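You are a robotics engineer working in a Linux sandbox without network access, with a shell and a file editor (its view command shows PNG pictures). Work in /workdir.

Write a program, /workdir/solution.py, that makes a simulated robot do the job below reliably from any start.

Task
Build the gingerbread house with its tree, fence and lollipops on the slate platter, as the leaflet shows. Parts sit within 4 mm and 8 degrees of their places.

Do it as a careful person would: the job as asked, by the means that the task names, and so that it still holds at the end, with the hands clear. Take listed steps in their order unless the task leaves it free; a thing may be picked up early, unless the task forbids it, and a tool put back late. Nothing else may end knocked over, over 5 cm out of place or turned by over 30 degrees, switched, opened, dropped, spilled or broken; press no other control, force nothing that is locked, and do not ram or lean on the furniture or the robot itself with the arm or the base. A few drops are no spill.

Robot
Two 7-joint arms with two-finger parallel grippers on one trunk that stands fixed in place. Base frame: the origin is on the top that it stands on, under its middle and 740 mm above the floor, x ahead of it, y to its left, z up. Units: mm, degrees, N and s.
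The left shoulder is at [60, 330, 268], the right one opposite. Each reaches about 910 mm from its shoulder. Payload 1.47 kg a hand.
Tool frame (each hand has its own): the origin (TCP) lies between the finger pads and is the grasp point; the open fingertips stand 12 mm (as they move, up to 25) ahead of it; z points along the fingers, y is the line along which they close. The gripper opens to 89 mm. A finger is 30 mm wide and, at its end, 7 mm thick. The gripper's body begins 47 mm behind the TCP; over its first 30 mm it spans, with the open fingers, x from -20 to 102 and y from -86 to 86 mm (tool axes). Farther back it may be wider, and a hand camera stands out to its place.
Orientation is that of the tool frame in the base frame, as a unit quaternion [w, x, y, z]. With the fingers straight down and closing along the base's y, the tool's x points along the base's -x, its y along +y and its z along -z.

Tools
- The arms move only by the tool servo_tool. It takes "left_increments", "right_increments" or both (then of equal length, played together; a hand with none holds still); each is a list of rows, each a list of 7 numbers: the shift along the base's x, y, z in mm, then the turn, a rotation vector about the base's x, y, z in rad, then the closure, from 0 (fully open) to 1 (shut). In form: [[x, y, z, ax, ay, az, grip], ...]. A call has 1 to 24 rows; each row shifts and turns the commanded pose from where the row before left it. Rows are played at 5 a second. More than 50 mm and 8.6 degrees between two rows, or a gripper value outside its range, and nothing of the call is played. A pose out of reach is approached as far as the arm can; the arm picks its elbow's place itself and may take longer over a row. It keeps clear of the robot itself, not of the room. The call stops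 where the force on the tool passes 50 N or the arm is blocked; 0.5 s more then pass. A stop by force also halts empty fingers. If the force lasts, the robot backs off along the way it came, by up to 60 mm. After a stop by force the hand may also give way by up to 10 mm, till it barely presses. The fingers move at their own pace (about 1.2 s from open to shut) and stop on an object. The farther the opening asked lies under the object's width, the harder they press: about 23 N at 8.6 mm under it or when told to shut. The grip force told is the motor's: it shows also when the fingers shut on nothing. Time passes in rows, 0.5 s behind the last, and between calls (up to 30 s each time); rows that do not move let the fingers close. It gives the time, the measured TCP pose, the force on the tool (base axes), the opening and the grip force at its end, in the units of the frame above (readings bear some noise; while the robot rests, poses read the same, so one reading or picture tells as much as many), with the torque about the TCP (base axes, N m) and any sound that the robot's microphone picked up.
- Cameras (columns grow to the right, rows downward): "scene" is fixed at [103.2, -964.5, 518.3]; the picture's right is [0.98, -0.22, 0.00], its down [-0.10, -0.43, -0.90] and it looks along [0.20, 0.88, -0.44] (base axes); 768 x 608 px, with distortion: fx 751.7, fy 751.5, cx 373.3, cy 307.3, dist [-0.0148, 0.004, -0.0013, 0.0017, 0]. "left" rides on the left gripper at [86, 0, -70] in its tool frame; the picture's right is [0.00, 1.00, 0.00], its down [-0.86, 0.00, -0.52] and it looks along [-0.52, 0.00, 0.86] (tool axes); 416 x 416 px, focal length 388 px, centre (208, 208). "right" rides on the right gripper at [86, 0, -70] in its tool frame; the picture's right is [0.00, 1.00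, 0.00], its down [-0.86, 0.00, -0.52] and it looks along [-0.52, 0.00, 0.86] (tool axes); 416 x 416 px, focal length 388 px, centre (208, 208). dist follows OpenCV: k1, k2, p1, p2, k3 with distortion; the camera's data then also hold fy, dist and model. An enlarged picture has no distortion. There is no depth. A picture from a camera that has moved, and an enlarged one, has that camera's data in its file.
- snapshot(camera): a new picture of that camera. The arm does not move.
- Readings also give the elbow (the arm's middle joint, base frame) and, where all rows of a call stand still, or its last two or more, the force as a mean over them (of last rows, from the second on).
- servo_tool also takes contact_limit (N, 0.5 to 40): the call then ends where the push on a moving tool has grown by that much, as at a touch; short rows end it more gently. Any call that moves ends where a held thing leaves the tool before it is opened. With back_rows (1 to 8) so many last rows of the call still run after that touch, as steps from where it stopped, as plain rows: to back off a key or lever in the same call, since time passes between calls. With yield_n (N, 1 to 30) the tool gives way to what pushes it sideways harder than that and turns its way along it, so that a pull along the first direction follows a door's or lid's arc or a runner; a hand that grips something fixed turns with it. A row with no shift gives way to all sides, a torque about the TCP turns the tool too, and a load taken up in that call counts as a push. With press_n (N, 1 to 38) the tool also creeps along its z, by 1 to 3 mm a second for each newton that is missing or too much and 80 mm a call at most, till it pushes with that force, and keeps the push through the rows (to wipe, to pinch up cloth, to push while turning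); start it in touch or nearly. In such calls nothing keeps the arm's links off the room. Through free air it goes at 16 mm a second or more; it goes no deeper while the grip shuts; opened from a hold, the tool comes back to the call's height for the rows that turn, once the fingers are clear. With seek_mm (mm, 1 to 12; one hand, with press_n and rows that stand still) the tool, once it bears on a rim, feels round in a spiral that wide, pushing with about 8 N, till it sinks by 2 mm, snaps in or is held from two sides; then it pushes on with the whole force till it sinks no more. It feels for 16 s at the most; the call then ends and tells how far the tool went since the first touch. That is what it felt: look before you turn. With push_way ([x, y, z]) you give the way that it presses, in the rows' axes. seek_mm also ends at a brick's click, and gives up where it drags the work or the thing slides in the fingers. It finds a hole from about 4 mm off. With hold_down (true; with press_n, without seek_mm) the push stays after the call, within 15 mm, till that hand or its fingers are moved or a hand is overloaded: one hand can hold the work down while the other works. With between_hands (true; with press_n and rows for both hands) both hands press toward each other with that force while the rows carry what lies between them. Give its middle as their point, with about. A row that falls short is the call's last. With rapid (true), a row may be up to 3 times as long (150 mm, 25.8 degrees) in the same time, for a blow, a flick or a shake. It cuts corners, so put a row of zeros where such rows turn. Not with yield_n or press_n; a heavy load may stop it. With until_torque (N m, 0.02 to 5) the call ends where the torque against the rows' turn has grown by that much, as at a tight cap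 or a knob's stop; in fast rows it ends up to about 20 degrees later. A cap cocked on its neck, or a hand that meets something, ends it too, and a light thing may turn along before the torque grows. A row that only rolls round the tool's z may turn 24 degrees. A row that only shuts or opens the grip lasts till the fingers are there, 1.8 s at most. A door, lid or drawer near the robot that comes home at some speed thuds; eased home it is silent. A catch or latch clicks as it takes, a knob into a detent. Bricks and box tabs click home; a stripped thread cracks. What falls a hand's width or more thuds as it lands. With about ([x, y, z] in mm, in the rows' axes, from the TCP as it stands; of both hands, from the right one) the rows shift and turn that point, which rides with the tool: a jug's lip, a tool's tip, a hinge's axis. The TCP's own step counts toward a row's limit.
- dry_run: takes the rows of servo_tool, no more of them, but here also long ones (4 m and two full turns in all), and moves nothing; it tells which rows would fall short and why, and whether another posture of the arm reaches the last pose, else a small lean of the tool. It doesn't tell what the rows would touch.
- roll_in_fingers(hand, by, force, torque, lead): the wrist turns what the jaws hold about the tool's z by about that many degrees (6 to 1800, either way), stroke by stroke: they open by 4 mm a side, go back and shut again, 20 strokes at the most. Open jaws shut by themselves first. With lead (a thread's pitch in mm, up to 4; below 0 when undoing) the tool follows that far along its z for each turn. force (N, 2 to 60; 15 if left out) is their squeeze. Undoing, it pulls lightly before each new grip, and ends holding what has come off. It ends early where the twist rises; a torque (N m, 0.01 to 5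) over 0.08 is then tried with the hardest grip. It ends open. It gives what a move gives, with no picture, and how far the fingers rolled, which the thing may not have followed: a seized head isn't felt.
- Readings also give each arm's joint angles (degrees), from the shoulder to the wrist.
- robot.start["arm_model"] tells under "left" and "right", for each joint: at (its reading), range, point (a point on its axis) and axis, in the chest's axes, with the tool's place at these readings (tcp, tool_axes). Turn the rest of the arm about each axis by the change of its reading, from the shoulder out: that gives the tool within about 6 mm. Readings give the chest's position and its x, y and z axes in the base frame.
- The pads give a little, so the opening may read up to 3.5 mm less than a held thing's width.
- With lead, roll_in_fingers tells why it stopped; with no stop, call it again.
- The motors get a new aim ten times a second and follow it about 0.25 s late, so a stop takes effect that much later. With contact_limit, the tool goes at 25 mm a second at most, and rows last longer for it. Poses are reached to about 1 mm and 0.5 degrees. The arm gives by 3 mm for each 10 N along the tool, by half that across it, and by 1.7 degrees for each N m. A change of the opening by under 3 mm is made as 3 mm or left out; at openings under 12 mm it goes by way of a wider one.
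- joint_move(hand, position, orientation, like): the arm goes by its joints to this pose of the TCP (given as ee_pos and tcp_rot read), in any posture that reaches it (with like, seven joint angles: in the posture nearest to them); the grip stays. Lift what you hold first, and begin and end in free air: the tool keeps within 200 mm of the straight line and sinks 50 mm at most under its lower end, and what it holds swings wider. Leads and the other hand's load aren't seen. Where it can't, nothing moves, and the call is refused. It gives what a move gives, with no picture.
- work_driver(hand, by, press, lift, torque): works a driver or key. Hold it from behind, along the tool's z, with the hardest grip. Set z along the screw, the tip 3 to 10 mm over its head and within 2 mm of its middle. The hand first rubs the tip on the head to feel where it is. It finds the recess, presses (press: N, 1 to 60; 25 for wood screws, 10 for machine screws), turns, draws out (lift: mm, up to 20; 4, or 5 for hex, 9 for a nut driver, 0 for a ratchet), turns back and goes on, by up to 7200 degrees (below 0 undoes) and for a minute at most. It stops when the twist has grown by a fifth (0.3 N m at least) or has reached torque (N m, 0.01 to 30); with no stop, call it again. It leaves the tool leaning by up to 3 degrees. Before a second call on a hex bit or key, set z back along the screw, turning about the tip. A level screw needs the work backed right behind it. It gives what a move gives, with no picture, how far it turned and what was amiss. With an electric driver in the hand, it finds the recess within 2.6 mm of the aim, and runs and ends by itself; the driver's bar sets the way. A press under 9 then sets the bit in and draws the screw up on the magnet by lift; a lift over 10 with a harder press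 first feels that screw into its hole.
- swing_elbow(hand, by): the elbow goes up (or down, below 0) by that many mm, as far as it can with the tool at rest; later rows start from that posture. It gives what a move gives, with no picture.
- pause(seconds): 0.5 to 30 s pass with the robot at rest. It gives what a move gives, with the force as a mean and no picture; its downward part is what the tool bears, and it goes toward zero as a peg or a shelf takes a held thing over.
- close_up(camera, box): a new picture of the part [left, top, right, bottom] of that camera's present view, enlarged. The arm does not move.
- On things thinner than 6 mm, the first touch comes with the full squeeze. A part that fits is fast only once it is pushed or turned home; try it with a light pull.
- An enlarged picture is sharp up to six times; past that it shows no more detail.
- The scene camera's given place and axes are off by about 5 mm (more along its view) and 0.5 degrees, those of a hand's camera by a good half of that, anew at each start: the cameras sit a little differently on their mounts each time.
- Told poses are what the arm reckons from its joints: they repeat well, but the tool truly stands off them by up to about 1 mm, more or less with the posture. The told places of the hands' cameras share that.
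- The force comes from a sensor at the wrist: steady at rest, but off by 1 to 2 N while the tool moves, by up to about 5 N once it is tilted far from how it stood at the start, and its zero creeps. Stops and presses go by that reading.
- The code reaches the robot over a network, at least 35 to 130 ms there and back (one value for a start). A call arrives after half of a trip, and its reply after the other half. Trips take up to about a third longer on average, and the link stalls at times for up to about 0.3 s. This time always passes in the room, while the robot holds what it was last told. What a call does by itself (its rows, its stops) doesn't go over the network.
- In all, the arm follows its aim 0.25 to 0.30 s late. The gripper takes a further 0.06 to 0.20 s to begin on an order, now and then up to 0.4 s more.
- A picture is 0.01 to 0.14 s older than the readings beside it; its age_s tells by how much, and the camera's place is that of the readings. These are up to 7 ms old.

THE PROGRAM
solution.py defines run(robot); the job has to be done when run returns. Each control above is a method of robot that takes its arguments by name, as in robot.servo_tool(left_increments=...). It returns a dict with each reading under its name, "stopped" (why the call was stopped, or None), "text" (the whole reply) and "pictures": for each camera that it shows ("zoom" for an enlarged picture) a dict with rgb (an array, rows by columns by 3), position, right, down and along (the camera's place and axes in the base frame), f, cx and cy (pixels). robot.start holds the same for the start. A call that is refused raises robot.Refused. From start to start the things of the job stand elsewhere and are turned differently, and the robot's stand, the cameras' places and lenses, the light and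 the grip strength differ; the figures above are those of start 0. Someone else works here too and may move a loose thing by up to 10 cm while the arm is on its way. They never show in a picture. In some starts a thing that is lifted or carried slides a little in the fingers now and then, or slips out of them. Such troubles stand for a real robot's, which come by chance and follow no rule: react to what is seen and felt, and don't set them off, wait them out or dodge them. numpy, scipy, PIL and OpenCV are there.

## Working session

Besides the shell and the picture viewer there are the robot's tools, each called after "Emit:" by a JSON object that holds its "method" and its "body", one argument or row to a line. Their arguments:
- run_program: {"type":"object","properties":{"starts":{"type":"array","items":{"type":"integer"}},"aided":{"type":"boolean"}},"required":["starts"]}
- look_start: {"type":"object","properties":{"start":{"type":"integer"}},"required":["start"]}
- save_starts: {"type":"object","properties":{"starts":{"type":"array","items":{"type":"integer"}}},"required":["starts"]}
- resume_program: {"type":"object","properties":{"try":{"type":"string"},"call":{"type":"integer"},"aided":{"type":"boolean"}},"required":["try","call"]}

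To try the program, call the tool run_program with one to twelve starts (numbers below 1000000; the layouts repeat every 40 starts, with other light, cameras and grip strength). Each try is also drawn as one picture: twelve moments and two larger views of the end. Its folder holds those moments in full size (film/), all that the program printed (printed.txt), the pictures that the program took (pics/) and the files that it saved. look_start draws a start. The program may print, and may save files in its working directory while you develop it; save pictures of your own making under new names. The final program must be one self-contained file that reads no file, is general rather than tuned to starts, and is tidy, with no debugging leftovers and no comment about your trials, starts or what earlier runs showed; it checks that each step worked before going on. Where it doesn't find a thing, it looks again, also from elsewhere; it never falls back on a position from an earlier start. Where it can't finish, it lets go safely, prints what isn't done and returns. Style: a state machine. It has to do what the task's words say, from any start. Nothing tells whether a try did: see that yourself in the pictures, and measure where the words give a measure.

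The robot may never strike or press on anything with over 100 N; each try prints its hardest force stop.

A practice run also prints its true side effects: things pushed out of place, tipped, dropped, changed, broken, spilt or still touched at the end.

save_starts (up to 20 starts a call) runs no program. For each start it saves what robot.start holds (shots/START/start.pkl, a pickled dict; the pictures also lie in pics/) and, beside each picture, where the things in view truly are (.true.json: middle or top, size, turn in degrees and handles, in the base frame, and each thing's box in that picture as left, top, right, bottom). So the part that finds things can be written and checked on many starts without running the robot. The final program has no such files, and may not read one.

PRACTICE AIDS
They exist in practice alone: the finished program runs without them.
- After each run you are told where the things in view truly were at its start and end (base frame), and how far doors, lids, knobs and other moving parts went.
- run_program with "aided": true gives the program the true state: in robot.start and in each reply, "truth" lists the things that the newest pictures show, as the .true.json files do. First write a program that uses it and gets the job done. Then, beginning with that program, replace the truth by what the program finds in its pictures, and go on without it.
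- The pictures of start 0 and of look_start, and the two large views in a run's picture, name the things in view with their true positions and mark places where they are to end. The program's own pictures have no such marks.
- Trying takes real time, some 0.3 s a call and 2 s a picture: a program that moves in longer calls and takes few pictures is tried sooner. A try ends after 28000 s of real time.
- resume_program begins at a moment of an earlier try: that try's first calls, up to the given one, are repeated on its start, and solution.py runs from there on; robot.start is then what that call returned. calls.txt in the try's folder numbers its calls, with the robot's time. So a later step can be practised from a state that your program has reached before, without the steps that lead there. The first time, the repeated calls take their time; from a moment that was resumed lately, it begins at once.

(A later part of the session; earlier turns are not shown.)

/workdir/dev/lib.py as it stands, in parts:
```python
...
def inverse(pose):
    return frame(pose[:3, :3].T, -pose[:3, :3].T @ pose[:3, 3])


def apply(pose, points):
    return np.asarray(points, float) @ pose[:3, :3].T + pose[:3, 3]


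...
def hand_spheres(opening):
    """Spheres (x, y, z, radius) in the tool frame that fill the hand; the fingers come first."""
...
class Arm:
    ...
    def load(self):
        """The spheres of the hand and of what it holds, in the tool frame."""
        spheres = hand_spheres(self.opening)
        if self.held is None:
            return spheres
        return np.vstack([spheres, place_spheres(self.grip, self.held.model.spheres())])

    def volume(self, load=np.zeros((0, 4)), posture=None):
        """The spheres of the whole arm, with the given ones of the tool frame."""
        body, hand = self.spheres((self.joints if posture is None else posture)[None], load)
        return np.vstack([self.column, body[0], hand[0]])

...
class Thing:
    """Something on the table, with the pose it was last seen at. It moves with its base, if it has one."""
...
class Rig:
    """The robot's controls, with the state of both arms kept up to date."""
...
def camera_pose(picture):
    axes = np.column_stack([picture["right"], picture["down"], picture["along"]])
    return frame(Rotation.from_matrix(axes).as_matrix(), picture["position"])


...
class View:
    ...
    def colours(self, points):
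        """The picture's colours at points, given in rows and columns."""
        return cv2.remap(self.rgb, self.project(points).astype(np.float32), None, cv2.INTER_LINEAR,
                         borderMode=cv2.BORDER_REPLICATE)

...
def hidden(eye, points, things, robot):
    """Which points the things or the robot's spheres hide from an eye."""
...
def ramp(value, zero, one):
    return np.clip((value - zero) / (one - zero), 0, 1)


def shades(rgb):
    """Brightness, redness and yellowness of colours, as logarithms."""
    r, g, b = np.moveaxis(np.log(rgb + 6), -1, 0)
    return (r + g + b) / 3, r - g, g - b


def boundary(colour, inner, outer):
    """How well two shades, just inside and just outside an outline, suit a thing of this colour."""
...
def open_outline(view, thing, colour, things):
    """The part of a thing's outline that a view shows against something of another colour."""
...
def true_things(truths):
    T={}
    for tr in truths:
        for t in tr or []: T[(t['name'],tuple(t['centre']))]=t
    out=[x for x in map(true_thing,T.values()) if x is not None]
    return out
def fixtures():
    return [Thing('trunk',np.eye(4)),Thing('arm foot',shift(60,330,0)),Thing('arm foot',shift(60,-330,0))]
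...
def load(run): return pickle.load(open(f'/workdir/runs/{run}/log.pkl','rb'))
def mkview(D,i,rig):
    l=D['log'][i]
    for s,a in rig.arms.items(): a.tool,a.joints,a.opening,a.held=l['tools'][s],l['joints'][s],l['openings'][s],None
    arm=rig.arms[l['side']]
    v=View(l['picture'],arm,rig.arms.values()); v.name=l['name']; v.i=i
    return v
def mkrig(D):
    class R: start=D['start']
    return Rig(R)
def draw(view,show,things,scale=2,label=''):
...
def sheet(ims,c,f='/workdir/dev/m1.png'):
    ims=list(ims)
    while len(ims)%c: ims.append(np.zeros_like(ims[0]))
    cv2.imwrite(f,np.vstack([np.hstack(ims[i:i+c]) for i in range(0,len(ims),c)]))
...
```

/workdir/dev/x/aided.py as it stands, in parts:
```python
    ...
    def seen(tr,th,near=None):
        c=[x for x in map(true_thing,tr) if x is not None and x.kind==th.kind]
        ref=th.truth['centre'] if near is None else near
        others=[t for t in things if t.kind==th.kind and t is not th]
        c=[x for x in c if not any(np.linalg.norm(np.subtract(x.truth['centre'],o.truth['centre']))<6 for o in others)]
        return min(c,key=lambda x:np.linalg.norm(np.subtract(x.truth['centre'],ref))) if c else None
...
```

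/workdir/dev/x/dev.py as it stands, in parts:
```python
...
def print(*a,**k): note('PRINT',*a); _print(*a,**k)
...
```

```bash
cd /workdir/dev; ls ../shots | tr '\n' ' '; cat > t17.py <<'E'
from lib import *
import collections,os
# shades at the outlines of fitted things, by run and camera
out={}
for run in ['019_start0','019_start10','019_start3','019_start4','025_start1','025_start10','025_start2','025_start4','032_start16','032_start2','032_start22','032_start29']:
    D=load(run); rig=mkrig(D); S=collections.defaultdict(list); seen=set()
    for F in D['fits']:
        if F['state'] in('fallen',) or 'match' not in F or not F['match'] or min(F['match'])<0.3: continue
        T=[Thing(k,p) for k,p in F['things']]
        for i,p in zip(F['views'],F['poses']):
            if (i,F['things'][0][0]) in seen: continue
            seen.add((i,F['things'][0][0]))
            try: v=mkview(D,i,rig)
            except Exception as e: continue
            v.pose=p
            for t in T[:F['n']]:
                for c in t.model.edges:
                    P,N=open_outline(v,t,c,T)
                    if len(P)<3: continue
                    px=np.median(np.linalg.norm(P-p[:3,3],axis=1))/v.f
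                    d=max(2*px,0.6)+0.3
                    inner=np.array(shades(v.colours((P-d*N)[:,None])[:,0])); outer=np.array(shades(v.colours((P+d*N)[:,None])[:,0]))
                    S[c,v.arm.side].append(np.vstack([inner,outer,np.tile(v.table[:,None],len(P)),np.full(len(P),i)]).T)
    out[run]={k:np.vstack(x) for k,x in S.items()}
pickle.dump(out,open('shades.pkl','wb'))
E
time python3 t17.py; cat > t18.py <<'E'
from lib import *
O=pickle.load(open('shades.pkl','rb'))
for c in sys.argv[1:]:
    print(c)
    for run,S in O.items():
        s=''
        for side in('left','right'):
            if (c,side) not in S: continue
            A=S[c,side]; q=lambda j:'%5.2f %5.2f %5.2f'%tuple(np.percentile(A[:,j],[10,50,90]))
            ok=(boundary(c,A[:,:3].T,A[:,3:6].T)>0.2).mean()
            s+=' | r %s y %s ro %.2f ok %.2f'%(q(1),q(2),np.median(A[:,4]),ok)
        print(run[-7:],s)
E
python3 t18.py slate icing biscuit candy
```

```text
0 1 10 11 12 13 14 15 16 17 18 19 2 20 21 22 23 24 25 26 27 28 29 3 4 5 6 7 8 9 slate
_start0  | r -0.03  0.04  0.16 y -0.07  0.03  0.21 ro 0.16 ok 0.74 | r -0.01  0.05  0.13 y -0.07 -0.00  0.14 ro 0.16 ok 0.85
start10  | r -0.08 -0.02  0.07 y -0.19 -0.13  0.02 ro 0.10 ok 0.75 | r -0.02  0.03  0.14 y -0.17 -0.12  0.03 ro 0.16 ok 0.89
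_start3  | r  0.09  0.13  0.25 y -0.01  0.03  0.23 ro 0.25 ok 0.61 | r  0.08  0.12  0.23 y -0.03  0.03  0.17 ro 0.21 ok 0.74
_start4  | r  0.06  0.12  0.24 y  0.05  0.12  0.33 ro 0.21 ok 0.53 | r  0.07  0.11  0.23 y  0.03  0.08  0.26 ro 0.21 ok 0.66
_start1  | r -0.00  0.07  0.18 y -0.14 -0.05  0.10 ro 0.18 ok 0.85 | r -0.04  0.04  0.13 y -0.15 -0.07  0.09 ro 0.16 ok 0.88
start10  | r -0.08 -0.03  0.05 y -0.20 -0.14 -0.02 ro 0.11 ok 0.73 | r -0.04  0.02  0.14 y -0.20 -0.13 -0.01 ro 0.16 ok 0.90
_start2  | r  0.05  0.09  0.27 y -0.01  0.04  0.17 ro 0.23 ok 0.76 | r -0.03 -0.00  0.12 y -0.07 -0.04  0.19 ro 0.16 ok 0.70
_start4  | r  0.06  0.10  0.23 y  0.04  0.09  0.28 ro 0.22 ok 0.67 | r  0.08  0.14  0.30 y  0.03  0.11  0.34 ro 0.23 ok 0.56
start16  | r  0.06  0.10  0.21 y  0.04  0.09  0.24 ro 0.21 ok 0.71 | r  0.06  0.13  0.28 y  0.02  0.11  0.33 ro 0.20 ok 0.58
_start2  | r  0.04  0.10  0.23 y -0.03  0.04  0.24 ro 0.23 ok 0.70 | r -0.02  0.02  0.12 y -0.07 -0.02  0.14 ro 0.15 ok 0.84
start22  | r -0.01  0.07  0.29 y -0.04  0.07  0.28 ro 0.15 ok 0.60 | r -0.11 -0.08 -0.02 y -0.06 -0.02  0.07 ro 0.05 ok 0.90
start29  | r  0.10  0.17  0.31 y  0.03  0.13  0.28 ro 0.24 ok 0.39 | r  0.04  0.10  0.24 y  0.01  0.10  0.27 ro 0.20 ok 0.65
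icing
_start0  | r  0.00  0.03  0.10 y  0.02  0.05  0.12 ro 0.02 ok 0.92 | r  0.01  0.04  0.16 y  0.00  0.03  0.12 ro 0.04 ok 0.91
start10  | r -0.04 -0.01  0.11 y -0.07 -0.03  0.01 ro -0.01 ok 0.90 | r  0.02  0.04  0.10 y -0.04 -0.01  0.01 ro 0.03 ok 0.90
_start3  | r  0.05  0.08  0.24 y  0.05  0.08  0.18 ro 0.15 ok 0.92 | r  0.03  0.08  0.25 y  0.03  0.06  0.17 ro 0.14 ok 0.88
_start4  | r  0.03  0.08  0.20 y  0.06  0.12  0.24 ro 0.10 ok 0.87 | r  0.05  0.09  0.24 y  0.05  0.11  0.23 ro 0.12 ok 0.87
_start1  | r  0.01  0.04  0.16 y -0.02  0.01  0.08 ro 0.05 ok 0.91 | r -0.00  0.02  0.18 y -0.02  0.01  0.10 ro 0.03 ok 0.92
start10  | r -0.03 -0.00  0.12 y -0.05 -0.03  0.01 ro -0.02 ok 0.92 | r  0.01  0.03  0.08 y -0.04 -0.02  0.00 ro 0.03 ok 0.92
_start2  | r  0.05  0.06  0.12 y  0.05  0.07  0.13 ro 0.08 ok 0.94 | r -0.01  0.00  0.03 y -0.00  0.02  0.05 ro 0.00 ok 0.98
_start4  | r  0.04  0.10  0.24 y  0.07  0.13  0.25 ro 0.12 ok 0.87 | r  0.06  0.12  0.27 y  0.06  0.13  0.24 ro 0.15 ok 0.84
start16  | r  0.03  0.07  0.17 y  0.06  0.11  0.22 ro 0.10 ok 0.92 | r  0.03  0.07  0.19 y  0.04  0.08  0.19 ro 0.10 ok 0.90
_start2  | r  0.05  0.08  0.16 y  0.05  0.08  0.14 ro 0.08 ok 0.94 | r -0.01  0.02  0.11 y  0.00  0.03  0.10 ro 0.01 ok 0.93
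start22  | r  0.01  0.06  0.14 y  0.02  0.09  0.15 ro 0.04 ok 0.91 | r -0.07 -0.05 -0.01 y -0.00  0.00  0.06 ro -0.11 ok 0.96
start29  | r  0.06  0.12  0.33 y  0.06  0.11  0.26 ro 0.18 ok 0.84 | r  0.01  0.07  0.22 y  0.05  0.10  0.21 ro 0.09 ok 0.87
biscuit
_start0  | r  0.55  0.63  0.76 y  0.55  0.86  1.05 ro 0.18 ok 0.80 | r  0.55  0.67  0.76 y  0.54  0.89  1.13 ro 0.18 ok 0.86
start10  | r  0.25  0.63  0.89 y  0.10  0.65  0.98 ro 0.08 ok 0.67 | r  0.42  0.63  0.77 y  0.22  0.71  0.89 ro 0.15 ok 0.81
_start3  | r  0.56  0.70  0.97 y  0.51  0.87  1.07 ro 0.21 ok 0.81 | r  0.53  0.70  0.87 y  0.41  0.87  1.13 ro 0.20 ok 0.84
_start4  | r  0.61  0.73  1.07 y  0.56  0.99  1.30 ro 0.19 ok 0.86 | r  0.60  0.74  0.88 y  0.57  0.99  1.30 ro 0.19 ok 0.91
_start1  | r  0.53  0.66  0.84 y  0.41  0.76  0.97 ro 0.19 ok 0.83 | r  0.49  0.66  0.80 y  0.38  0.80  1.06 ro 0.15 ok 0.84
start10  | r  0.25  0.64  0.86 y  0.08  0.70  0.95 ro 0.05 ok 0.72 | r  0.53  0.65  0.77 y  0.45  0.73  0.91 ro 0.16 ok 0.87
_start2  | r  0.44  0.73  0.86 y  0.43  0.88  1.11 ro 0.37 ok 0.68 | r  0.53  0.72  0.82 y  0.47  0.96  1.14 ro 0.21 ok 0.81
_start4  | r  0.61  0.72  1.04 y  0.59  0.96  1.20 ro 0.19 ok 0.86 | r  0.63  0.76  0.90 y  0.59  1.03  1.29 ro 0.21 ok 0.89
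start16  | r  0.59  0.70  0.93 y  0.64  0.95  1.28 ro 0.20 ok 0.88 | r  0.57  0.70  0.79 y  0.55  0.93  1.18 ro 0.19 ok 0.83
_start2  | r  0.60  0.72  0.94 y  0.52  0.89  1.15 ro 0.20 ok 0.89 | r  0.54  0.66  0.82 y  0.48  0.91  1.12 ro 0.15 ok 0.87
start22  | r  0.54  0.67  0.87 y  0.43  0.88  1.09 ro 0.14 ok 0.84 | r  0.23  0.54  0.73 y  0.40  0.86  1.15 ro 0.24 ok 0.61
start29  | r  0.50  0.68  0.91 y  0.63  0.98  1.20 ro 0.25 ok 0.78 | r  0.43  0.71  0.92 y  0.63  1.02  1.29 ro 0.15 ok 0.80
candy
_start0  | r  0.11  1.10  1.55 y  0.03  0.18  0.67 ro 0.23 ok 0.71 | r  0.24  0.89  1.45 y  0.05  0.23  0.62 ro 0.35 ok 0.54
start10  | r  0.38  1.07  1.63 y -0.04  0.12  0.58 ro 0.12 ok 0.77 | r  0.10  1.15  1.72 y -0.07  0.03  0.51 ro 0.21 ok 0.71
_start3  | r  0.14  1.25  1.74 y  0.09  0.19  0.72 ro 0.28 ok 0.83 | r  0.80  1.13  1.48 y  0.18  0.58  0.78 ro 0.22 ok 0.92
_start4  | r  0.16  1.03  1.68 y  0.15  0.32  0.67 ro 0.49 ok 0.54 | r  0.70  1.23  1.76 y  0.10  0.55  0.91 ro 0.23 ok 0.88
_start1  | r  0.27  1.17  1.62 y -0.01  0.13  0.63 ro 0.23 ok 0.78 | r  0.34  1.06  1.65 y  0.01  0.17  0.58 ro 0.18 ok 0.68
start10  | r  0.07  0.29  0.99 y -0.04 -0.01  0.01 ro 0.19 ok 0.24
_start2  | r  0.12  0.24  0.48 y  0.04  0.08  0.19 ro 0.28 ok 0.00
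_start4  | r  0.62  1.15  1.59 y  0.21  0.58  0.90 ro 0.25 ok 0.80 | r  0.61  1.13  1.50 y  0.16  0.55  0.86 ro 0.30 ok 0.77
start16  | r  0.09  1.48  1.79 y  0.09  0.24  0.73 ro 0.25 ok 0.79 | r  0.19  1.16  1.90 y  0.11  0.28  0.67 ro 0.19 ok 0.73
_start2  | r  0.11  1.27  1.87 y  0.04  0.18  0.62 ro 0.26 ok 0.73 | r  0.38  1.02  1.41 y  0.05  0.21  0.70 ro 0.21 ok 0.66
start22  | r  0.37  0.99  1.23 y  0.09  0.49  0.84 ro 0.11 ok 0.67 | r  0.36  0.46  0.70 y  0.38  0.52  0.91 ro 0.01 ok 0.08
start29  | r  0.39  1.18  1.70 y  0.17  0.41  0.86 ro 0.32 ok 0.73 | r  0.49  1.05  1.57 y  0.10  0.28  0.93 ro 0.28 ok 0.68
real	0m45.035s
user	0m43.877s
sys	0m0.926s
```

```bash
cd /workdir/dev; cat > t19.py <<'E'
from lib import *
O=pickle.load(open('shades.pkl','rb'))
def v0(i,o): return boundary('slate',i,o)
def v1(i,o):
    (l,r,y),(lo,ro,yo)=i,o
    return ramp(r+y,0.6,0.3)*ramp(lo-l,0.3,0.8)*ramp(ro+yo-r-y,0.0,0.12)
def v2(i,o):
    (l,r,y),(lo,ro,yo)=i,o
    return ramp(r+y,0.6,0.3)*ramp(lo-l,0.2,0.6)*ramp(ro+yo-r-y,-0.05,0.1)
def v3(i,o):
    (l,r,y),(lo,ro,yo)=i,o
    return ramp(r+y,0.45,0.15)*ramp(lo-l,0.3,0.8)*ramp(ro+yo,0.0,0.15)
for run,S in O.items():
    s=''
    for side in('left','right'):
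        A=S['slate',side].copy()
        raw=[(v(A[:,:3].T,A[:,3:6].T)>0.2).mean() for v in(v0,v1)]
        cast=0.8*(np.median(A[:,1:3],0)-(0.05,0))
        A[:,1:3]-=cast;A[:,4:6]-=cast
        s+=' | %s wb %s out %s table %s'%(np.array(raw),np.array([(v(A[:,:3].T,A[:,3:6].T)>0.2).mean() for v in(v0,v1,v2,v3)]),np.median(A[:,4:6],0),'')
    print(run[-7:],s)
E
python3 t19.py; sed -n 120,249p src/08_find.py
```

```text
_start0  | [0.74 0.82] wb [0.76 0.82 0.84 0.82] out [0.17 0.26] table  | [0.85 0.89] wb [0.85 0.89 0.91 0.89] out [0.17 0.24] table 
start10  | [0.75 0.76] wb [0.72 0.76 0.84 0.76] out [0.16 0.23] table  | [0.89 0.89] wb [0.86 0.89 0.91 0.89] out [0.18 0.26] table 
_start3  | [0.61 0.73] wb [0.68 0.74 0.82 0.74] out [0.19 0.29] table  | [0.74 0.88] wb [0.84 0.89 0.92 0.89] out [0.15 0.24] table 
_start4  | [0.53 0.76] wb [0.72 0.78 0.83 0.82] out [0.16 0.24] table  | [0.66 0.85] wb [0.78 0.88 0.92 0.85] out [0.16 0.24] table 
_start1  | [0.85 0.86] wb [0.84 0.86 0.88 0.86] out [0.17 0.26] table  | [0.88 0.89] wb [0.85 0.89 0.93 0.88] out [0.17 0.26] table 
start10  | [0.73 0.74] wb [0.72 0.73 0.8  0.73] out [0.18 0.25] table  | [0.9 0.9] wb [0.88 0.9  0.92 0.9 ] out [0.18 0.26] table 
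_start2  | [0.76 0.88] wb [0.8  0.88 0.91 0.86] out [0.19 0.28] table  | [0.7  0.74] wb [0.67 0.72 0.85 0.7 ] out [0.2  0.29] table 
_start4  | [0.67 0.82] wb [0.78 0.83 0.87 0.83] out [0.17 0.26] table  | [0.56 0.76] wb [0.74 0.8  0.85 0.8 ] out [0.16 0.23] table 
start16  | [0.71 0.83] wb [0.79 0.84 0.89 0.83] out [0.17 0.26] table  | [0.58 0.79] wb [0.75 0.82 0.85 0.84] out [0.14 0.21] table 
_start2  | [0.7  0.86] wb [0.77 0.87 0.89 0.84] out [0.19 0.28] table  | [0.84 0.87] wb [0.83 0.86 0.91 0.86] out [0.18 0.27] table 
start22  | [0.6  0.69] wb [0.68 0.7  0.75 0.78] out [0.13 0.21] table  | [0.9  0.91] wb [0.9  0.91 0.92 0.9 ] out [0.15 0.24] table 
start29  | [0.39 0.73] wb [0.76 0.79 0.86 0.81] out [0.14 0.24] table  | [0.65 0.82] wb [0.8  0.84 0.87 0.84] out [0.16 0.25] table 
    """The pose of a part that lies on the table."""
    if kind == "candy stick":
        return shift(z=6) @ turn(Y, 90)
    if kind == "lollipop":
        return shift(z=BALL_RADIUS) @ turn(Y, 80)
    return shift(z=Biscuit.HALF_THICKNESS) @ FLAT


def lying_pattern(kind, support=0.0):
    """A part as it lies on a level support of this height."""
    members = [(kind, shift(z=support) @ lying(kind))]
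    if kind == "roof":
        return Pattern(members, "gumdrop", (0, 0, support + 14), circle=180)
    if kind == "candy stick":
        return Pattern(members, "candy", (8, 0, support + 10), 2.5)
    if kind == "lollipop":
        return Pattern(members, "candy", (0, 0, support + BALL_RADIUS), 2.5, doubt=Doubt((8, 8, 0.5), (4, 4, 10)))
    return Pattern(members, "biscuit", (15, -12, support + 6))



# ----------------------------------------------------------------------------- finding fallen parts


class Stains:
    """Where the views show a part's colour that no known thing accounts for."""

    CELL = 4

    def __init__(self, views, kind, known):
        self.views, self.maps = views, []
        self.colour = "biscuit" if "biscuit" in MODELS[kind].edges else "candy"
        alike = [thing for thing in known if thing.kind in KIT or thing.kind == "leaflet"]
        cells = PICTURE_SIZE // self.CELL
        pixels = (np.mgrid[:cells, :cells].T.reshape(-1, 2) + 0.5) * self.CELL - 0.5
        for view in views:
            rays = apply(view.pose, 800 * np.insert((pixels - view.centre) / view.f, 2, 1, axis=1))
            taken = hidden(view.pose[:3, 3], rays, alike + view.fingers, view.robot).reshape(cells, cells)
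            taken = cv2.dilate(taken.astype(np.uint8), np.ones((3, 3)))
            taken = cv2.resize(taken, (PICTURE_SIZE, PICTURE_SIZE), interpolation=cv2.INTER_NEAREST)
            stained = boundary(self.colour, view.shades, view.table)
            stained = cv2.morphologyEx(stained.astype(np.float32), cv2.MORPH_CLOSE, np.ones((3, 3)))
            self.maps.append(cv2.GaussianBlur(np.where(taken, 0.3 * stained - 0.3, 2 * stained - 1), (0, 0), 1.0))

    def votes(self, points):
        """For each point, the mean over the views that frame it: from 1, stained, to -1, surely not."""
        total, count = np.zeros((2, *points.shape[:-1]), np.float32)
        for view, stains in zip(self.views, self.maps):
            pixels = view.project(points)
            column, row = np.moveaxis(np.clip(pixels + 0.5, 0, PICTURE_SIZE - 1).astype(int), -1, 0)
            framed = view.frames(pixels)
            total += framed * stains[row, column]
            count += framed
        return total / (count + 0.3)

    def seeds(self, region, height):
        """The points of a region, up to a height, where the part may be."""
        grid = np.mgrid[(*(slice(low, high, 5.0) for low, high in zip(*region)), slice(4, height, 5.0))]
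        points = grid.reshape(3, -1).T
        return points[self.votes(points) > 0.3]


def breed_poses(stains, model, seeds, count):
    """Distinct poses, evolved from random ones at the seeds, in which a model best fills the stains."""
    random = np.random.default_rng(0)
    body = model.filling(stains.colour, 48)
    middle = body.mean(0)

    def merit(turns, centres):
        points = (body - middle) @ turns.transpose(0, 2, 1) + centres[:, None]
        return stains.votes(points).mean(1) + 0.1 * np.minimum(points[..., 2].min(1), 0)

    size = 16000
    tilts = Rotation.from_rotvec(random.normal(size=(size, 3)) * random.choice([0.1, 0.4, 1.5], (size, 1)))
    turns = spin(Z, random.uniform(0, 2 * np.pi, size)) @ tilts.as_matrix() @ spin(X, random.choice([-1, 1], size) * np.pi / 2)
    centres = random.choice(seeds, size) - dot(turns, random.choice(body - middle, size)[:, None]) / 2
    merits = merit(turns, centres)
    for scale, kept in zip(np.geomspace(1, 0.12, 18), np.geomspace(400, 60, 18).astype(int)):
        best = np.argsort(-merits)[:kept]
        steps = scale * random.normal(size=(2, 10, kept, 3)) * np.minimum(np.arange(10), 1)[:, None, None]
        turns = Rotation.from_rotvec(0.2 * steps[0].reshape(-1, 3)).as_matrix() @ np.tile(turns[best], (10, 1, 1))
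        centres = (centres[best] + 5 * steps[1]).reshape(-1, 3)
        merits = merit(turns, centres)
        winners = merits.reshape(10, kept).argmax(0) * kept + np.arange(kept)
        turns, centres, merits = turns[winners], centres[winners], merits[winners]
    poses = []
    for i in np.argsort(-merits):
        pose = frame(turns[i], centres[i] - turns[i] @ middle)
        cloud = apply(pose, body)
        if len(poses) < count and all(model.distance(apply(inverse(other), cloud)).max() > 4 for other in poses):
            poses.append(pose)
    return poses


def lay_flat(views, part, known):
    """Where a part seems to lie on the bare table, fits it as lying exactly so."""
    if "biscuit" not in part.model.edges:
        part.pose = z_along(part.pose[:3, 2], part.pose[:3, 3])
    elif part.pose[2, 1] < 0 and part.kind != "roof":
        part.pose = part.pose @ turn(Z, 180)
    flat = lying(part.kind)
    flat = shift(*part.pose[:2, 3]) @ turn(Z, bearing(part.pose[:3, 2]) - bearing(flat[:3, 2])) @ flat
    distance, angle = gap(flat, part.pose)
    if distance < 3.5 and angle < 4.5:
        part.pose = flat
        Fit(views, {part: RESTING}, known, 3.0)


def find_fallen(views, kind, known, region):
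    """A part in whatever pose it came to rest in within a region, or None."""
    stains = Stains(views, kind, known)
    seeds = stains.seeds(region, 130)
    if not len(seeds):
        return None
    best, most = None, GOOD_MATCH
    poses = breed_poses(stains, MODELS[kind], seeds, 8)
    if kind == "roof":
        poses = [pose @ flip for pose in poses[:5] for flip in FLIPS]
    for pose in poses:
        part = Thing(kind, pose)
        if kind == "lollipop":
            ways = unit(np.random.default_rng(0).normal(size=(3000, 3)))
            aim_stem(views, part, ways[pose[2, 3] + STEM_LENGTH * ways[:, 2] > -4], known)
        for reach in (6.0, 3.0):
            fit = Fit(views, {part: Doubt(4, 6, centre=part.middle)}, known, reach)
        if fit.match[part] > most and fit.seen[part] > 60 and lowest(place_spheres(part.pose, part.model.spheres())) > -3:
            best, most = part, fit.match[part]
    if best is not None:
        lay_flat(views, best, known)
    return best
```

```bash
cd /workdir; cat runs/032_start22/notes.txt | grep -v "wall ra\|garden  m" | cut -c1-190 | sed -n '1,12p;40,110p'
```

```text
  37   75    fit#0 [6, 7, 8, 9] P m0.94/5115 [-0.7 -2.8] 
  83  196    fit#1 [20, 21, 22, 23] P m0.98/908 [0.8 0.8] 
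  83  196    fit#4 [20, 21, 22, 23] forked  m0.35/249 [ 0.7  0.6 -0.6] [ 0.1  0.5 -0. ] 
  83  196    fit#5 [20, 21, 22, 23] fence m0.32/259 [ 0.4  0.5 -0.2] [ 0.2 -0.1  0.1] 
  83  196    fallen#6 roof None cpu 3
  83  196    fallen#7 forked tree None cpu 2
  83  196    fallen#8 fence None cpu 2
  99  237    fit#9 [24, 25, 26, 27] P m0.62/243 [-0.5 -1.3] 
  99  237    fallen#12 roof None cpu 3
  99  237    fallen#13 forked tree None cpu 2
  99  237    fallen#14 fence None cpu 2
 108  264    fit#15 [28, 29, 30] P m0.33/81 [0.2 0. ] 
 195  412    fit#37 [53] back ga m0.66/230 [-0.4 -0.1 -0. ] [ 0.1 -0.4  0.7] 
 198  417 pick open 5.6 squeeze 5.2 cpu 0
 207  431    fit#38 [54, 55] P m0.79/386 [ 0.3 -0.3] | back ga m0.71/265 [-0.8  0.4 -0.1] [-0.3  0.1  1.1] 
 212  436    fit#39 [56, 57] P m0.85/342 [-0.1  0. ] | back ga m0.78/241 [0.2 0.3 0.2] [ 0.1  0.2 -0. ] 
 217  441    fit#40 [58, 59] P m0.83/338 [-0.  -0.1] | back ga m0.78/233 [ 0.1  0.2 -0.2] [ 0.  -0.  -0.1] 
 224  456    fit#41 [60, 61] P m0.78/302 [0.  0.1] | back ga m0.66/174 [ 0.1 -0.   0.3] [ 0.5 -0.1 -0.9] 
 224  456 insert open 5.6 squeeze 5.5 misfit 0.2 0.7 cpu 3
 230  465    fit#42 [62, 63] P m0.72/395 [0.  0.2] | back ga m0.69/246 [-0.5 -0.5 -0.1] [-0.1  0.1 -0.1] 
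 230  465 check  misfit 0.6 0.6 cpu 0
 230  465 == door gable left cost 0.3 width 6 
 237  482    fit#43 [64] door ga m0.82/255 [-1.  -0.2 -0. ] [ 0.2 -0.6  0.7] 
 240  489 pick open 6.0 squeeze 4.9 cpu 0
 248  499    fit#44 [65, 66] P m0.75/437 [ 0.3 -0.1] | door ga m0.81/288 [ 0.4  0.4 -0.6] [-0.4 -0.1  0.3] 
 253  503    fit#45 [67, 68] P m0.83/397 [0.1 0.1] | door ga m0.82/268 [-0.1  0.2  0.4] [-0.1 -0.1 -0. ] 
 260  519    fit#46 [69, 70] P m0.85/309 [-0.3 -0.1] | door ga m0.61/193 [-0.6  1.   1.4] [-1.6 -1.   0.4] 
 260  519 insert open 6.0 squeeze 5.0 misfit 0.5 2.0 cpu 3
 266  528    fit#47 [71, 72] P m0.71/374 [-0.2  0.1] | door ga m0.74/268 [ 0.4  0.6 -1. ] [-0.4 -1.1  0.3] 
 266  528 check  misfit 1.0 0.9 cpu 0
 266  528 == left roof left cost 2.8 width 16 
 272  540    fit#48 [73] roof m0.66/174 [0.4 1.3 0. ] [-0.4  0.1  0. ] 
 275  546 pick open 15.9 squeeze 4.5 cpu 0
 283  564    fit#49 [74, 75] P m0.75/241 [-0.4 -0.5] | roof m0.71/262 [-1.7  0.5  0.2] [ 0.4 -5.1  0.2] 
 288  569    fit#50 [76, 77] P m0.86/232 [0.2 0.2] | roof m0.72/260 [0.1 0.2 0.1] [-0.   0.2 -0.1] 
 293  576    fit#51 [78, 79] P m0.87/272 [0.1 0.2] | roof m0.62/196 [-0.2  0.2  0.4] [ 1.2 -0.8  0. ] 
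 293  576 insert open 15.9 squeeze 4.6 misfit 0.4 1.4 cpu 2
 299  584    fit#52 [80, 81] P m0.90/317 [-0.  0.] | roof m0.68/261 [ 1.  -0.3  0.2] [0.3 1.7 0. ] 
 299  584 check  misfit 1.4 1.2 cpu 0
 299  584 PRINT right roof: no part is in sight and in reach
 334  657    fit#53 [88, 89, 90, 91] P m0.98/1441 [0.4 1.1] 
 334  657    fallen#56 roof None cpu 3
 334  657    fallen#57 forked tree None cpu 2
 334  657    fallen#58 fence None cpu 2
 346  687    fit#59 [92, 93, 94, 95] P m0.98/748 [0.6 0.2] 
 346  687    fallen#62 roof None cpu 3
 346  687    fallen#63 forked tree (array([ 414.6, -523.7,   27.2]), array([0.9, 0. , 0.5]), array([-0.5, -0.1,  0.9])) cpu 2
 346  687    fallen#64 fence None cpu 2
 361  731    fit#65 [96, 97, 98, 99] P m0.58/110 [-1.  -1.3] 
 361  731    fallen#68 roof None cpu 3
 361  731    fallen#69 fence None cpu 2
 370  757    fit#70 [100, 101, 102] P m0.47/91 [-0.2 -0.2] 
 370  757    fallen#73 roof None cpu 2
 370  757    fallen#74 fence None cpu 1
 385  788    fit#75 [103, 104, 105, 106] P m0.00/0 [0. 0.] 
 385  788    fallen#78 roof None cpu 3
 385  788    fallen#79 fence None cpu 2
 398  819    fit#80 [107, 108, 109, 110] P m0.98/753 [0.9 0.9] 
 398  819    fallen#83 roof None cpu 3
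 398  819    fallen#84 fence None cpu 2
 413  861    fit#85 [111, 112, 113, 114] P m0.54/111 [-0.7 -1.2] 
 413  861    fallen#88 roof None cpu 3
 413  861    fallen#89 fence None cpu 2
 422  886    fit#90 [115, 116, 117] P m0.48/90 [-0.3 -0.3] 
 422  886    fallen#93 roof None cpu 2
 422  886    fallen#94 fence None cpu 1
 437  916    fit#95 [118, 119, 120, 121] P m0.00/0 [0. 0.] 
 437  916    fallen#98 roof None cpu 3
 437  916    fallen#99 fence None cpu 2
 437  916 search  cpu 80
 437  916 PRINT right roof: no part is in sight and in reach
 474 1000    fit#100 [128, 129, 130, 131] P m0.89/2006 [0.4 0.5] 
 474 1000    fit#103 [128, 129, 130, 131] forked  m0.07/149 [-0.1 -0.  -0. ] [-0.2  0.2  0.5] 
 474 1000    fit#104 [128, 129, 130, 131] lollipo m0.41/189 [-1.  -0.8  0.4] [-1.1  0.5  0.7] 
 474 1000    fallen#105 roof None cpu 4
 474 1000    fallen#106 forked tree None cpu 2
 474 1000    fallen#107 fence None cpu 2
 486 1032    fit#108 [132, 133, 134, 135] P m0.98/747 [0.3 0.9] 
 486 1032    fallen#111 roof None cpu 3
 486 1032    fallen#112 forked tree None cpu 2
 486 1032    fallen#113 fence None cpu 2
 502 1076    fit#114 [136, 137, 138, 139] P m0.55/106 [-0.5 -1.3] 
 502 1076    fallen#117 roof None cpu 3
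```

```bash
cd /workdir/dev; cat > t20.py <<'E'
from lib import *
D=load(sys.argv[1]); rig=mkrig(D); ims=[]
for i in map(int,sys.argv[3:]):
    v=mkview(D,i,rig); ims.append(draw(v,[],[],1,'%d %s %s'%(i,v.arm.side,v.name)))
sheet(ims,int(sys.argv[2]))
E
python3 t20.py 032_start22 4 0 3 4 5 20 21 22 23 92 93 94 95 && echo ok
```

```text
ok
```

View /workdir/dev/m1.png

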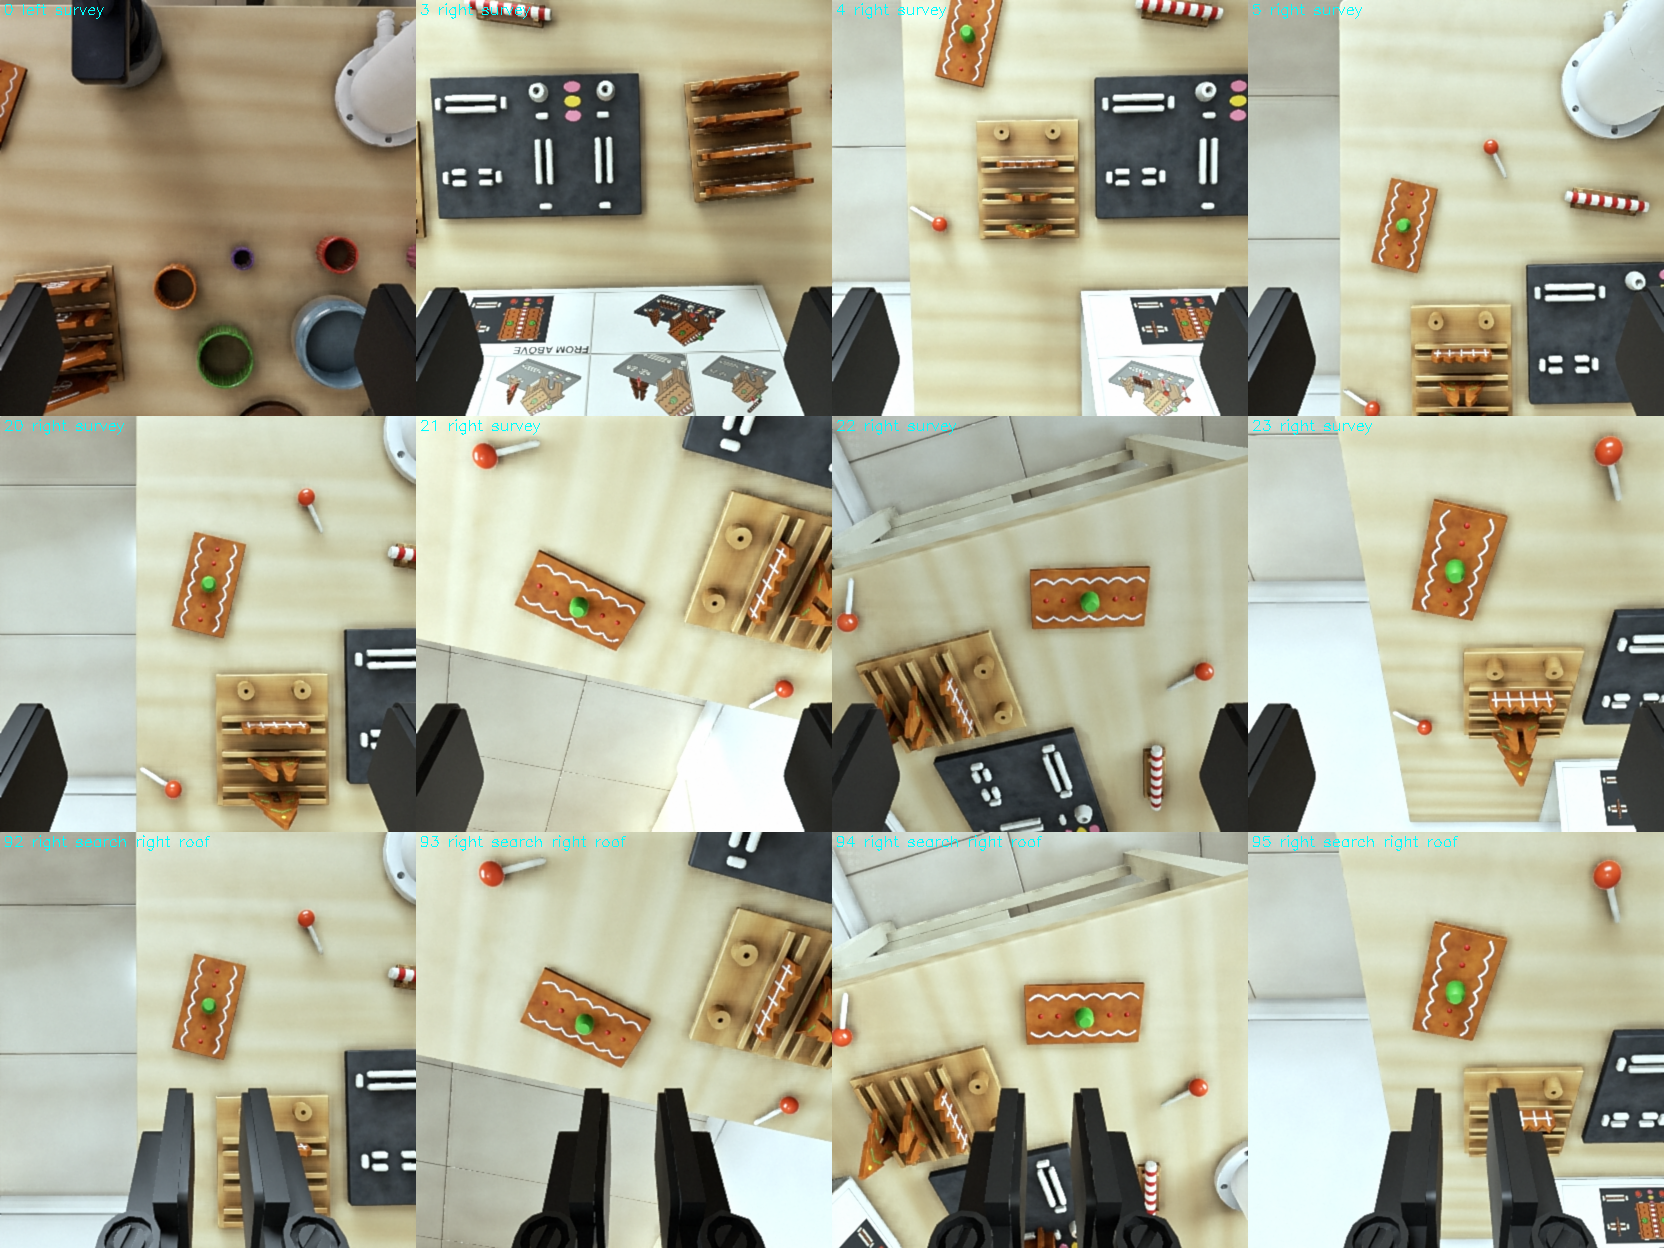

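```bash
cd /workdir/dev; cat x/truth.py | head -70; ls ../shots/22 ../shots/22/pics; head -c 900 ../shots/22/pics/*right*.true.json
```

```text
KINDS={'slate platter':'platter','gingerbread side wall':'wall','gingerbread door gable':'door gable','gingerbread back gable':'back gable','gingerbread roof panel':'roof','striped candy stick':'candy stick','forked tree biscuit':'forked tree','pointed tree biscuit':'pointed tree','fence biscuit':'fence','orange lollipop':'lollipop','gingerbread leaflet':'leaflet','wall biscuit holder':'wall rack','garden biscuit holder':'garden rack'}
def true_thing(t):
    k=KINDS.get(t['name'])
    if k is None: return None
    c=np.array(t['centre'],float); yaw=t['yaw']
    if k in('platter','wall rack','garden rack'): pose=shift(c[0],c[1],0)@turn(Z,yaw+90)
    elif k=='leaflet': pose=shift(c[0],c[1],0)@turn(Z,yaw+90)@shift(-96)@turn(Y,36)
    elif k=='roof': pose=shift(c[0],c[1],3)@turn(Z,yaw+90)@turn(X,90)
    elif k=='candy stick': pose=z_along(heading(yaw+90),c)
    elif k=='lollipop':
        h=heading(yaw-90); s=np.clip((9.5-c[2])/16.5,-.99,.99) if c[2]>7 else np.sin(np.radians(10))
        pose=z_along(h*np.sqrt(1-s*s)+s*Z,[*(c+16.5*h)[:2],9.5])
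    else: pose=shift(c[0],c[1],round(t['foot_top_z'][0]))@turn(Z,yaw)
    th=Thing(k,pose); th.truth=t
    return th
def true_things(truths):
    T={}
    for tr in truths:
        for t in tr or []: T[(t['name'],tuple(t['centre']))]=t
    out=[x for x in map(true_thing,T.values()) if x is not None]
    return out
def fixtures():
    return [Thing('trunk',np.eye(4)),Thing('arm foot',shift(60,330,0)),Thing('arm foot',shift(60,-330,0))]
def way_of(kind,goal):
    return -goal[:3,1] if kind=='roof' else -Z
def restore(D,i):
    l=D['log'][i]
    class R: start=D['start']
    rig=Rig(R)
    things=[]
    for k,p,pl in l.get('things',[]):
        t=Thing('wall rack' if k=='rack' else k,p); t.place=pl; things.append(t)
    for s,a in rig.arms.items():
        a.tool,a.joints,a.opening=l['tools'][s],l['joints'][s],l['openings'][s]
        if 'held' in l and l['held'][s][0] is not None: a.held,a.grip=things[l['held'][s][0]],l['held'][s][1]
    return rig,things,l
../shots/22:
pics
start.pkl

../shots/22/pics:
000_left.json
000_left.png
000_left.true.json
000_right.json
000_right.png
000_right.true.json
000_scene.json
000_scene.png
000_scene.true.json
{"time_s": 0.0, "things": [{"name": "slate platter", "centre": [361.0, -311.0, 12.0], "size": [250.0, 170.0, 24.0], "yaw": -89.0, "tilt": 0, "foot_top_z": [0.0, 24.0], "box": [312, 0, 416, 192]}, {"name": "gingerbread side wall", "centre": [294.0, -70.0, 36.0], "size": [100.0, 6.0, 56.0], "yaw": -84.0, "tilt": 0, "foot_top_z": [8.0, 64.0]}, {"name": "gingerbread side wall", "centre": [332.0, -66.0, 36.0], "size": [100.0, 6.0, 56.0], "yaw": -84.0, "tilt": 0, "foot_top_z": [8.0, 64.0]}, {"name": "gingerbread door gable", "centre": [370.0, -62.0, 52.0], "size": [118.0, 6.0, 87.0], "yaw": -84.0, "tilt": 0, "foot_top_z": [8.0, 95.0]}, {"name":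 "gingerbread back gable", "centre": [408.0, -58.0, 52.0], "size": [118.0, 6.0, 87.0], "yaw": -84.0, "tilt": 0, "foot_top_z": [8.0, 95.0]}, {"name": "gingerbread roof panel", "centre": [69.0, -164.0, 11.0], "size": [59.0, 108.0, 21.0], "yaw": -109.0, "ti
```

Emit:
{"method": "save_starts", "body": {
  "starts": [40,41,42,43,44,45,46,47,48,49,50,51,52,53,54,55,56,57,58,59]
}}

```text
shots/40: start.pkl, pics/000_scene.true.json, pics/000_right.true.json, pics/000_left.true.json
shots/41: start.pkl, pics/000_scene.true.json, pics/000_right.true.json, pics/000_left.true.json
shots/42: start.pkl, pics/000_scene.true.json, pics/000_right.true.json, pics/000_left.true.json
shots/43: start.pkl, pics/000_scene.true.json, pics/000_right.true.json, pics/000_left.true.json
shots/44: start.pkl, pics/000_scene.true.json, pics/000_right.true.json, pics/000_left.true.json
shots/45: start.pkl, pics/000_scene.true.json, pics/000_right.true.json, pics/000_left.true.json
shots/46: start.pkl, pics/000_scene.true.json, pics/000_right.true.json, pics/000_left.true.json
shots/47: start.pkl, pics/000_scene.true.json, pics/000_right.true.json, pics/000_left.true.json
shots/48: start.pkl, pics/000_scene.true.json, pics/000_right.true.json, pics/000_left.true.json
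shots/49: start.pkl, pics/000_scene.true.json, pics/000_right.true.json, pics/000_left.true.json
shots/50: start.pkl, pics/000_scene.true.json, pics/000_right.true.json, pics/000_left.true.json
shots/51: start.pkl, pics/000_scene.true.json, pics/000_right.true.json, pics/000_left.true.json
shots/52: start.pkl, pics/000_scene.true.json, pics/000_right.true.json, pics/000_left.true.json
shots/53: start.pkl, pics/000_scene.true.json, pics/000_right.true.json, pics/000_left.true.json
shots/54: start.pkl, pics/000_scene.true.json, pics/000_right.true.json, pics/000_left.true.json
shots/55: start.pkl, pics/000_scene.true.json, pics/000_right.true.json, pics/000_left.true.json
shots/56: start.pkl, pics/000_scene.true.json, pics/000_right.true.json, pics/000_left.true.json
shots/57: start.pkl, pics/000_scene.true.json, pics/000_right.true.json, pics/000_left.true.json
shots/58: start.pkl, pics/000_scene.true.json, pics/000_right.true.json, pics/000_left.true.json
shots/59: start.pkl, pics/000_scene.true.json, pics/000_right.true.json, pics/000_left.true.json
```

```bash
cd /workdir/dev; cat > t21.py <<'E'
from lib import *
import json,os
rows=[]
rng=np.random.default_rng(0)
for n in sorted(map(int,os.listdir('../shots'))):
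    S=pickle.load(open(f'../shots/{n}/start.pkl','rb'))
    T=true_things([json.load(open(f'../shots/{n}/pics/000_{c}.true.json'))['things'] for c in('scene','left','right')])
    class R: start=S
    rig=Rig(R)
    robot=np.vstack([a.volume(hand_spheres(a.opening)) for a in rig.arms.values()])
    for c,p in S['pictures'].items():
        pose=camera_pose(p); rgb=p['rgb'].astype(float); H,W=rgb.shape[:2]
        def med(P,things):
            P=P[~hidden(pose[:3,3],P+Z*0.6,things+fixtures(),robot)]
            q=apply(inverse(pose),P); px=np.round(np.array([p['cx'],p['cy']])+p['f']*q[:,:2]/q[:,2:]).astype(int)
            ok=(px>2).all(1)&(px[:,0]<W-3)&(px[:,1]<H-3)&(q[:,2]>0)
            return np.median(rgb[px[ok,1],px[ok,0]],0) if ok.sum()>25 else None
        r=dict(n=n,c=c,all=np.median(rgb,(0,1)),roof=[])
        for t in T:
            if t.kind=='platter':
                r['slate']=med(apply(t.pose,np.column_stack([rng.uniform(-70,70,300),rng.uniform(-110,110,300),np.full(300,12)])),T)
                r['table']=med(apply(t.pose,np.column_stack([rng.uniform(-150,-100,300),rng.uniform(-110,110,300),np.full(300,0)])),T)
            if t.kind=='roof':
                x=med(apply(t.pose,np.column_stack([rng.uniform(-42,42,200),np.full(200,3),rng.uniform(-18,18,200)])),T)
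                if x is not None: r['roof'].append(x)
        rows.append(r)
pickle.dump(rows,open('cols.pkl','wb'))
E
python3 t21.py; cat > t22.py <<'E'
from lib import *
rows=[r for r in pickle.load(open('cols.pkl','rb')) if r.get('slate') is not None and r['roof'] and r.get('table') is not None]
print(len(rows),sum(r['c']!='scene' for r in rows))
def sh(rgb,f):
    r,g,b=np.moveaxis(f(rgb),-1,0); return np.stack([(r+g+b)/3,r-g,g-b],-1)
for name,f in dict(log=lambda v:np.log(v+6),log0=lambda v:np.log(v+1),l400=lambda v:np.log((v+6)/(400-v)),l300=lambda v:np.log((v+6)/(300-v)),l270=lambda v:np.log((v+6)/(270-v)),l340=lambda v:np.log((v+3)/(340-v))).items():
    A=np.array([[sh(x,f) for x in(ro,r['slate'],r['table'])] for r in rows for ro in r['roof']])
    print(name)
    for j,w in((1,'red'),(2,'yel')):
        y=A[:,0,j]; s='  %s roof %s sd/mean %.3f'%(w,np.percentile(y,[0,5,50,95,100]),y.std()/y.mean())
        for nm,Xs in(('slate',[A[:,1,j]]),('table',[A[:,2,j]]),('slate+light',[A[:,1,j],A[:,0,0]])):
            M=np.column_stack([np.ones(len(y)),*Xs]); k=np.linalg.lstsq(M,y,rcond=None)[0]
            s+=' | %s %s %.3f'%(nm,k[1:],(y-M@k).std()/y.mean())
        print(s)
    print('   slate',np.percentile(A[:,1,1],[0,50,100]),np.percentile(A[:,1,2],[0,50,100]),'table',np.percentile(A[:,2,1],[0,50,100]),np.percentile(A[:,2,2],[0,50,100]),'t-s',np.percentile(A[:,2,1]-A[:,1,1],[0,50,100]),np.percentile(A[:,2,2]-A[:,1,2],[0,50,100]))
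E
python3 t22.py
```

```text
48 0
log
  red roof [0.07 0.43 0.64 0.73 0.81] sd/mean 0.165 | slate [0.8] 0.154 | table [0.75] 0.158 | slate+light [ 0.67 -0.2 ] 0.136
  yel roof [0.4  0.66 0.85 1.01 1.18] sd/mean 0.146 | slate [0.85] 0.134 | table [1.37] 0.122 | slate+light [ 0.67 -0.34] 0.096
   slate [-0.1   0.03  0.1 ] [-0.17 -0.04  0.09] table [0.09 0.17 0.24] [0.16 0.25 0.38] t-s [0.08 0.14 0.19] [0.17 0.29 0.36]
log0
  red roof [0.07 0.46 0.68 0.78 0.88] sd/mean 0.169 | slate [0.78] 0.158 | table [0.82] 0.162 | slate+light [ 0.62 -0.22] 0.133
  yel roof [0.42 0.72 0.96 1.23 1.45] sd/mean 0.176 | slate [0.98] 0.163 | table [1.78] 0.149 | slate+light [ 0.73 -0.49] 0.096
   slate [-0.11  0.03  0.12] [-0.19 -0.04  0.1 ] table [0.09 0.18 0.25] [0.17 0.26 0.39] t-s [0.08 0.15 0.21] [0.17 0.3  0.39]
l400
  red roof [0.09 0.56 0.84 0.93 0.97] sd/mean 0.158 | slate [0.87] 0.148 | table [0.62] 0.152 | slate+light [ 0.84 -0.04] 0.147
  yel roof [0.49 0.76 0.95 1.09 1.28] sd/mean 0.125 | slate [0.77] 0.113 | table [0.96] 0.103 | slate+light [ 0.66 -0.21] 0.096
   slate [-0.11  0.03  0.12] [-0.19 -0.04  0.1 ] table [0.14 0.28 0.37] [0.24 0.37 0.55] t-s [0.17 0.24 0.29] [0.25 0.41 0.46]
l300
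  red roof [0.1  0.62 0.94 1.04 1.08] sd/mean 0.163 | slate [0.91] 0.153 | table [0.58] 0.155 | slate+light [0.94 0.05] 0.152
  yel roof [0.54 0.81 0.99 1.13 1.31] sd/mean 0.118 | slate [0.74] 0.107 | table [0.77] 0.098 | slate+light [ 0.66 -0.16] 0.095
   slate [-0.11  0.03  0.12] [-0.2  -0.04  0.11] table [0.17 0.36 0.48] [0.28 0.45 0.65] t-s [0.24 0.3  0.38] [0.29 0.48 0.55]
l270
  red roof [0.11 0.66 0.99 1.12 1.19] sd/mean 0.168 | slate [0.94] 0.159 | table [0.56] 0.160 | slate+light [1.  0.1] 0.155
  yel roof [0.56 0.83 1.   1.14 1.33] sd/mean 0.115 | slate [0.72] 0.104 | table [0.67] 0.096 | slate+light [ 0.65 -0.13] 0.095
   slate [-0.11  0.03  0.13] [-0.2  -0.05  0.11] table [0.19 0.39 0.56] [0.31 0.5  0.7 ] t-s [0.26 0.36 0.44] [0.31 0.51 0.64]
l340
  red roof [0.1  0.61 0.91 1.01 1.05] sd/mean 0.159 | slate [0.87] 0.149 | table [0.62] 0.152 | slate+light [ 0.86 -0.02] 0.148
  yel roof [0.53 0.82 1.05 1.23 1.44] sd/mean 0.135 | slate [0.83] 0.122 | table [0.99] 0.112 | slate+light [ 0.69 -0.26] 0.096
   slate [-0.12  0.03  0.13] [-0.21 -0.05  0.11] table [0.16 0.32 0.42] [0.26 0.41 0.61] t-s [0.2  0.27 0.33] [0.27 0.45 0.52]
```

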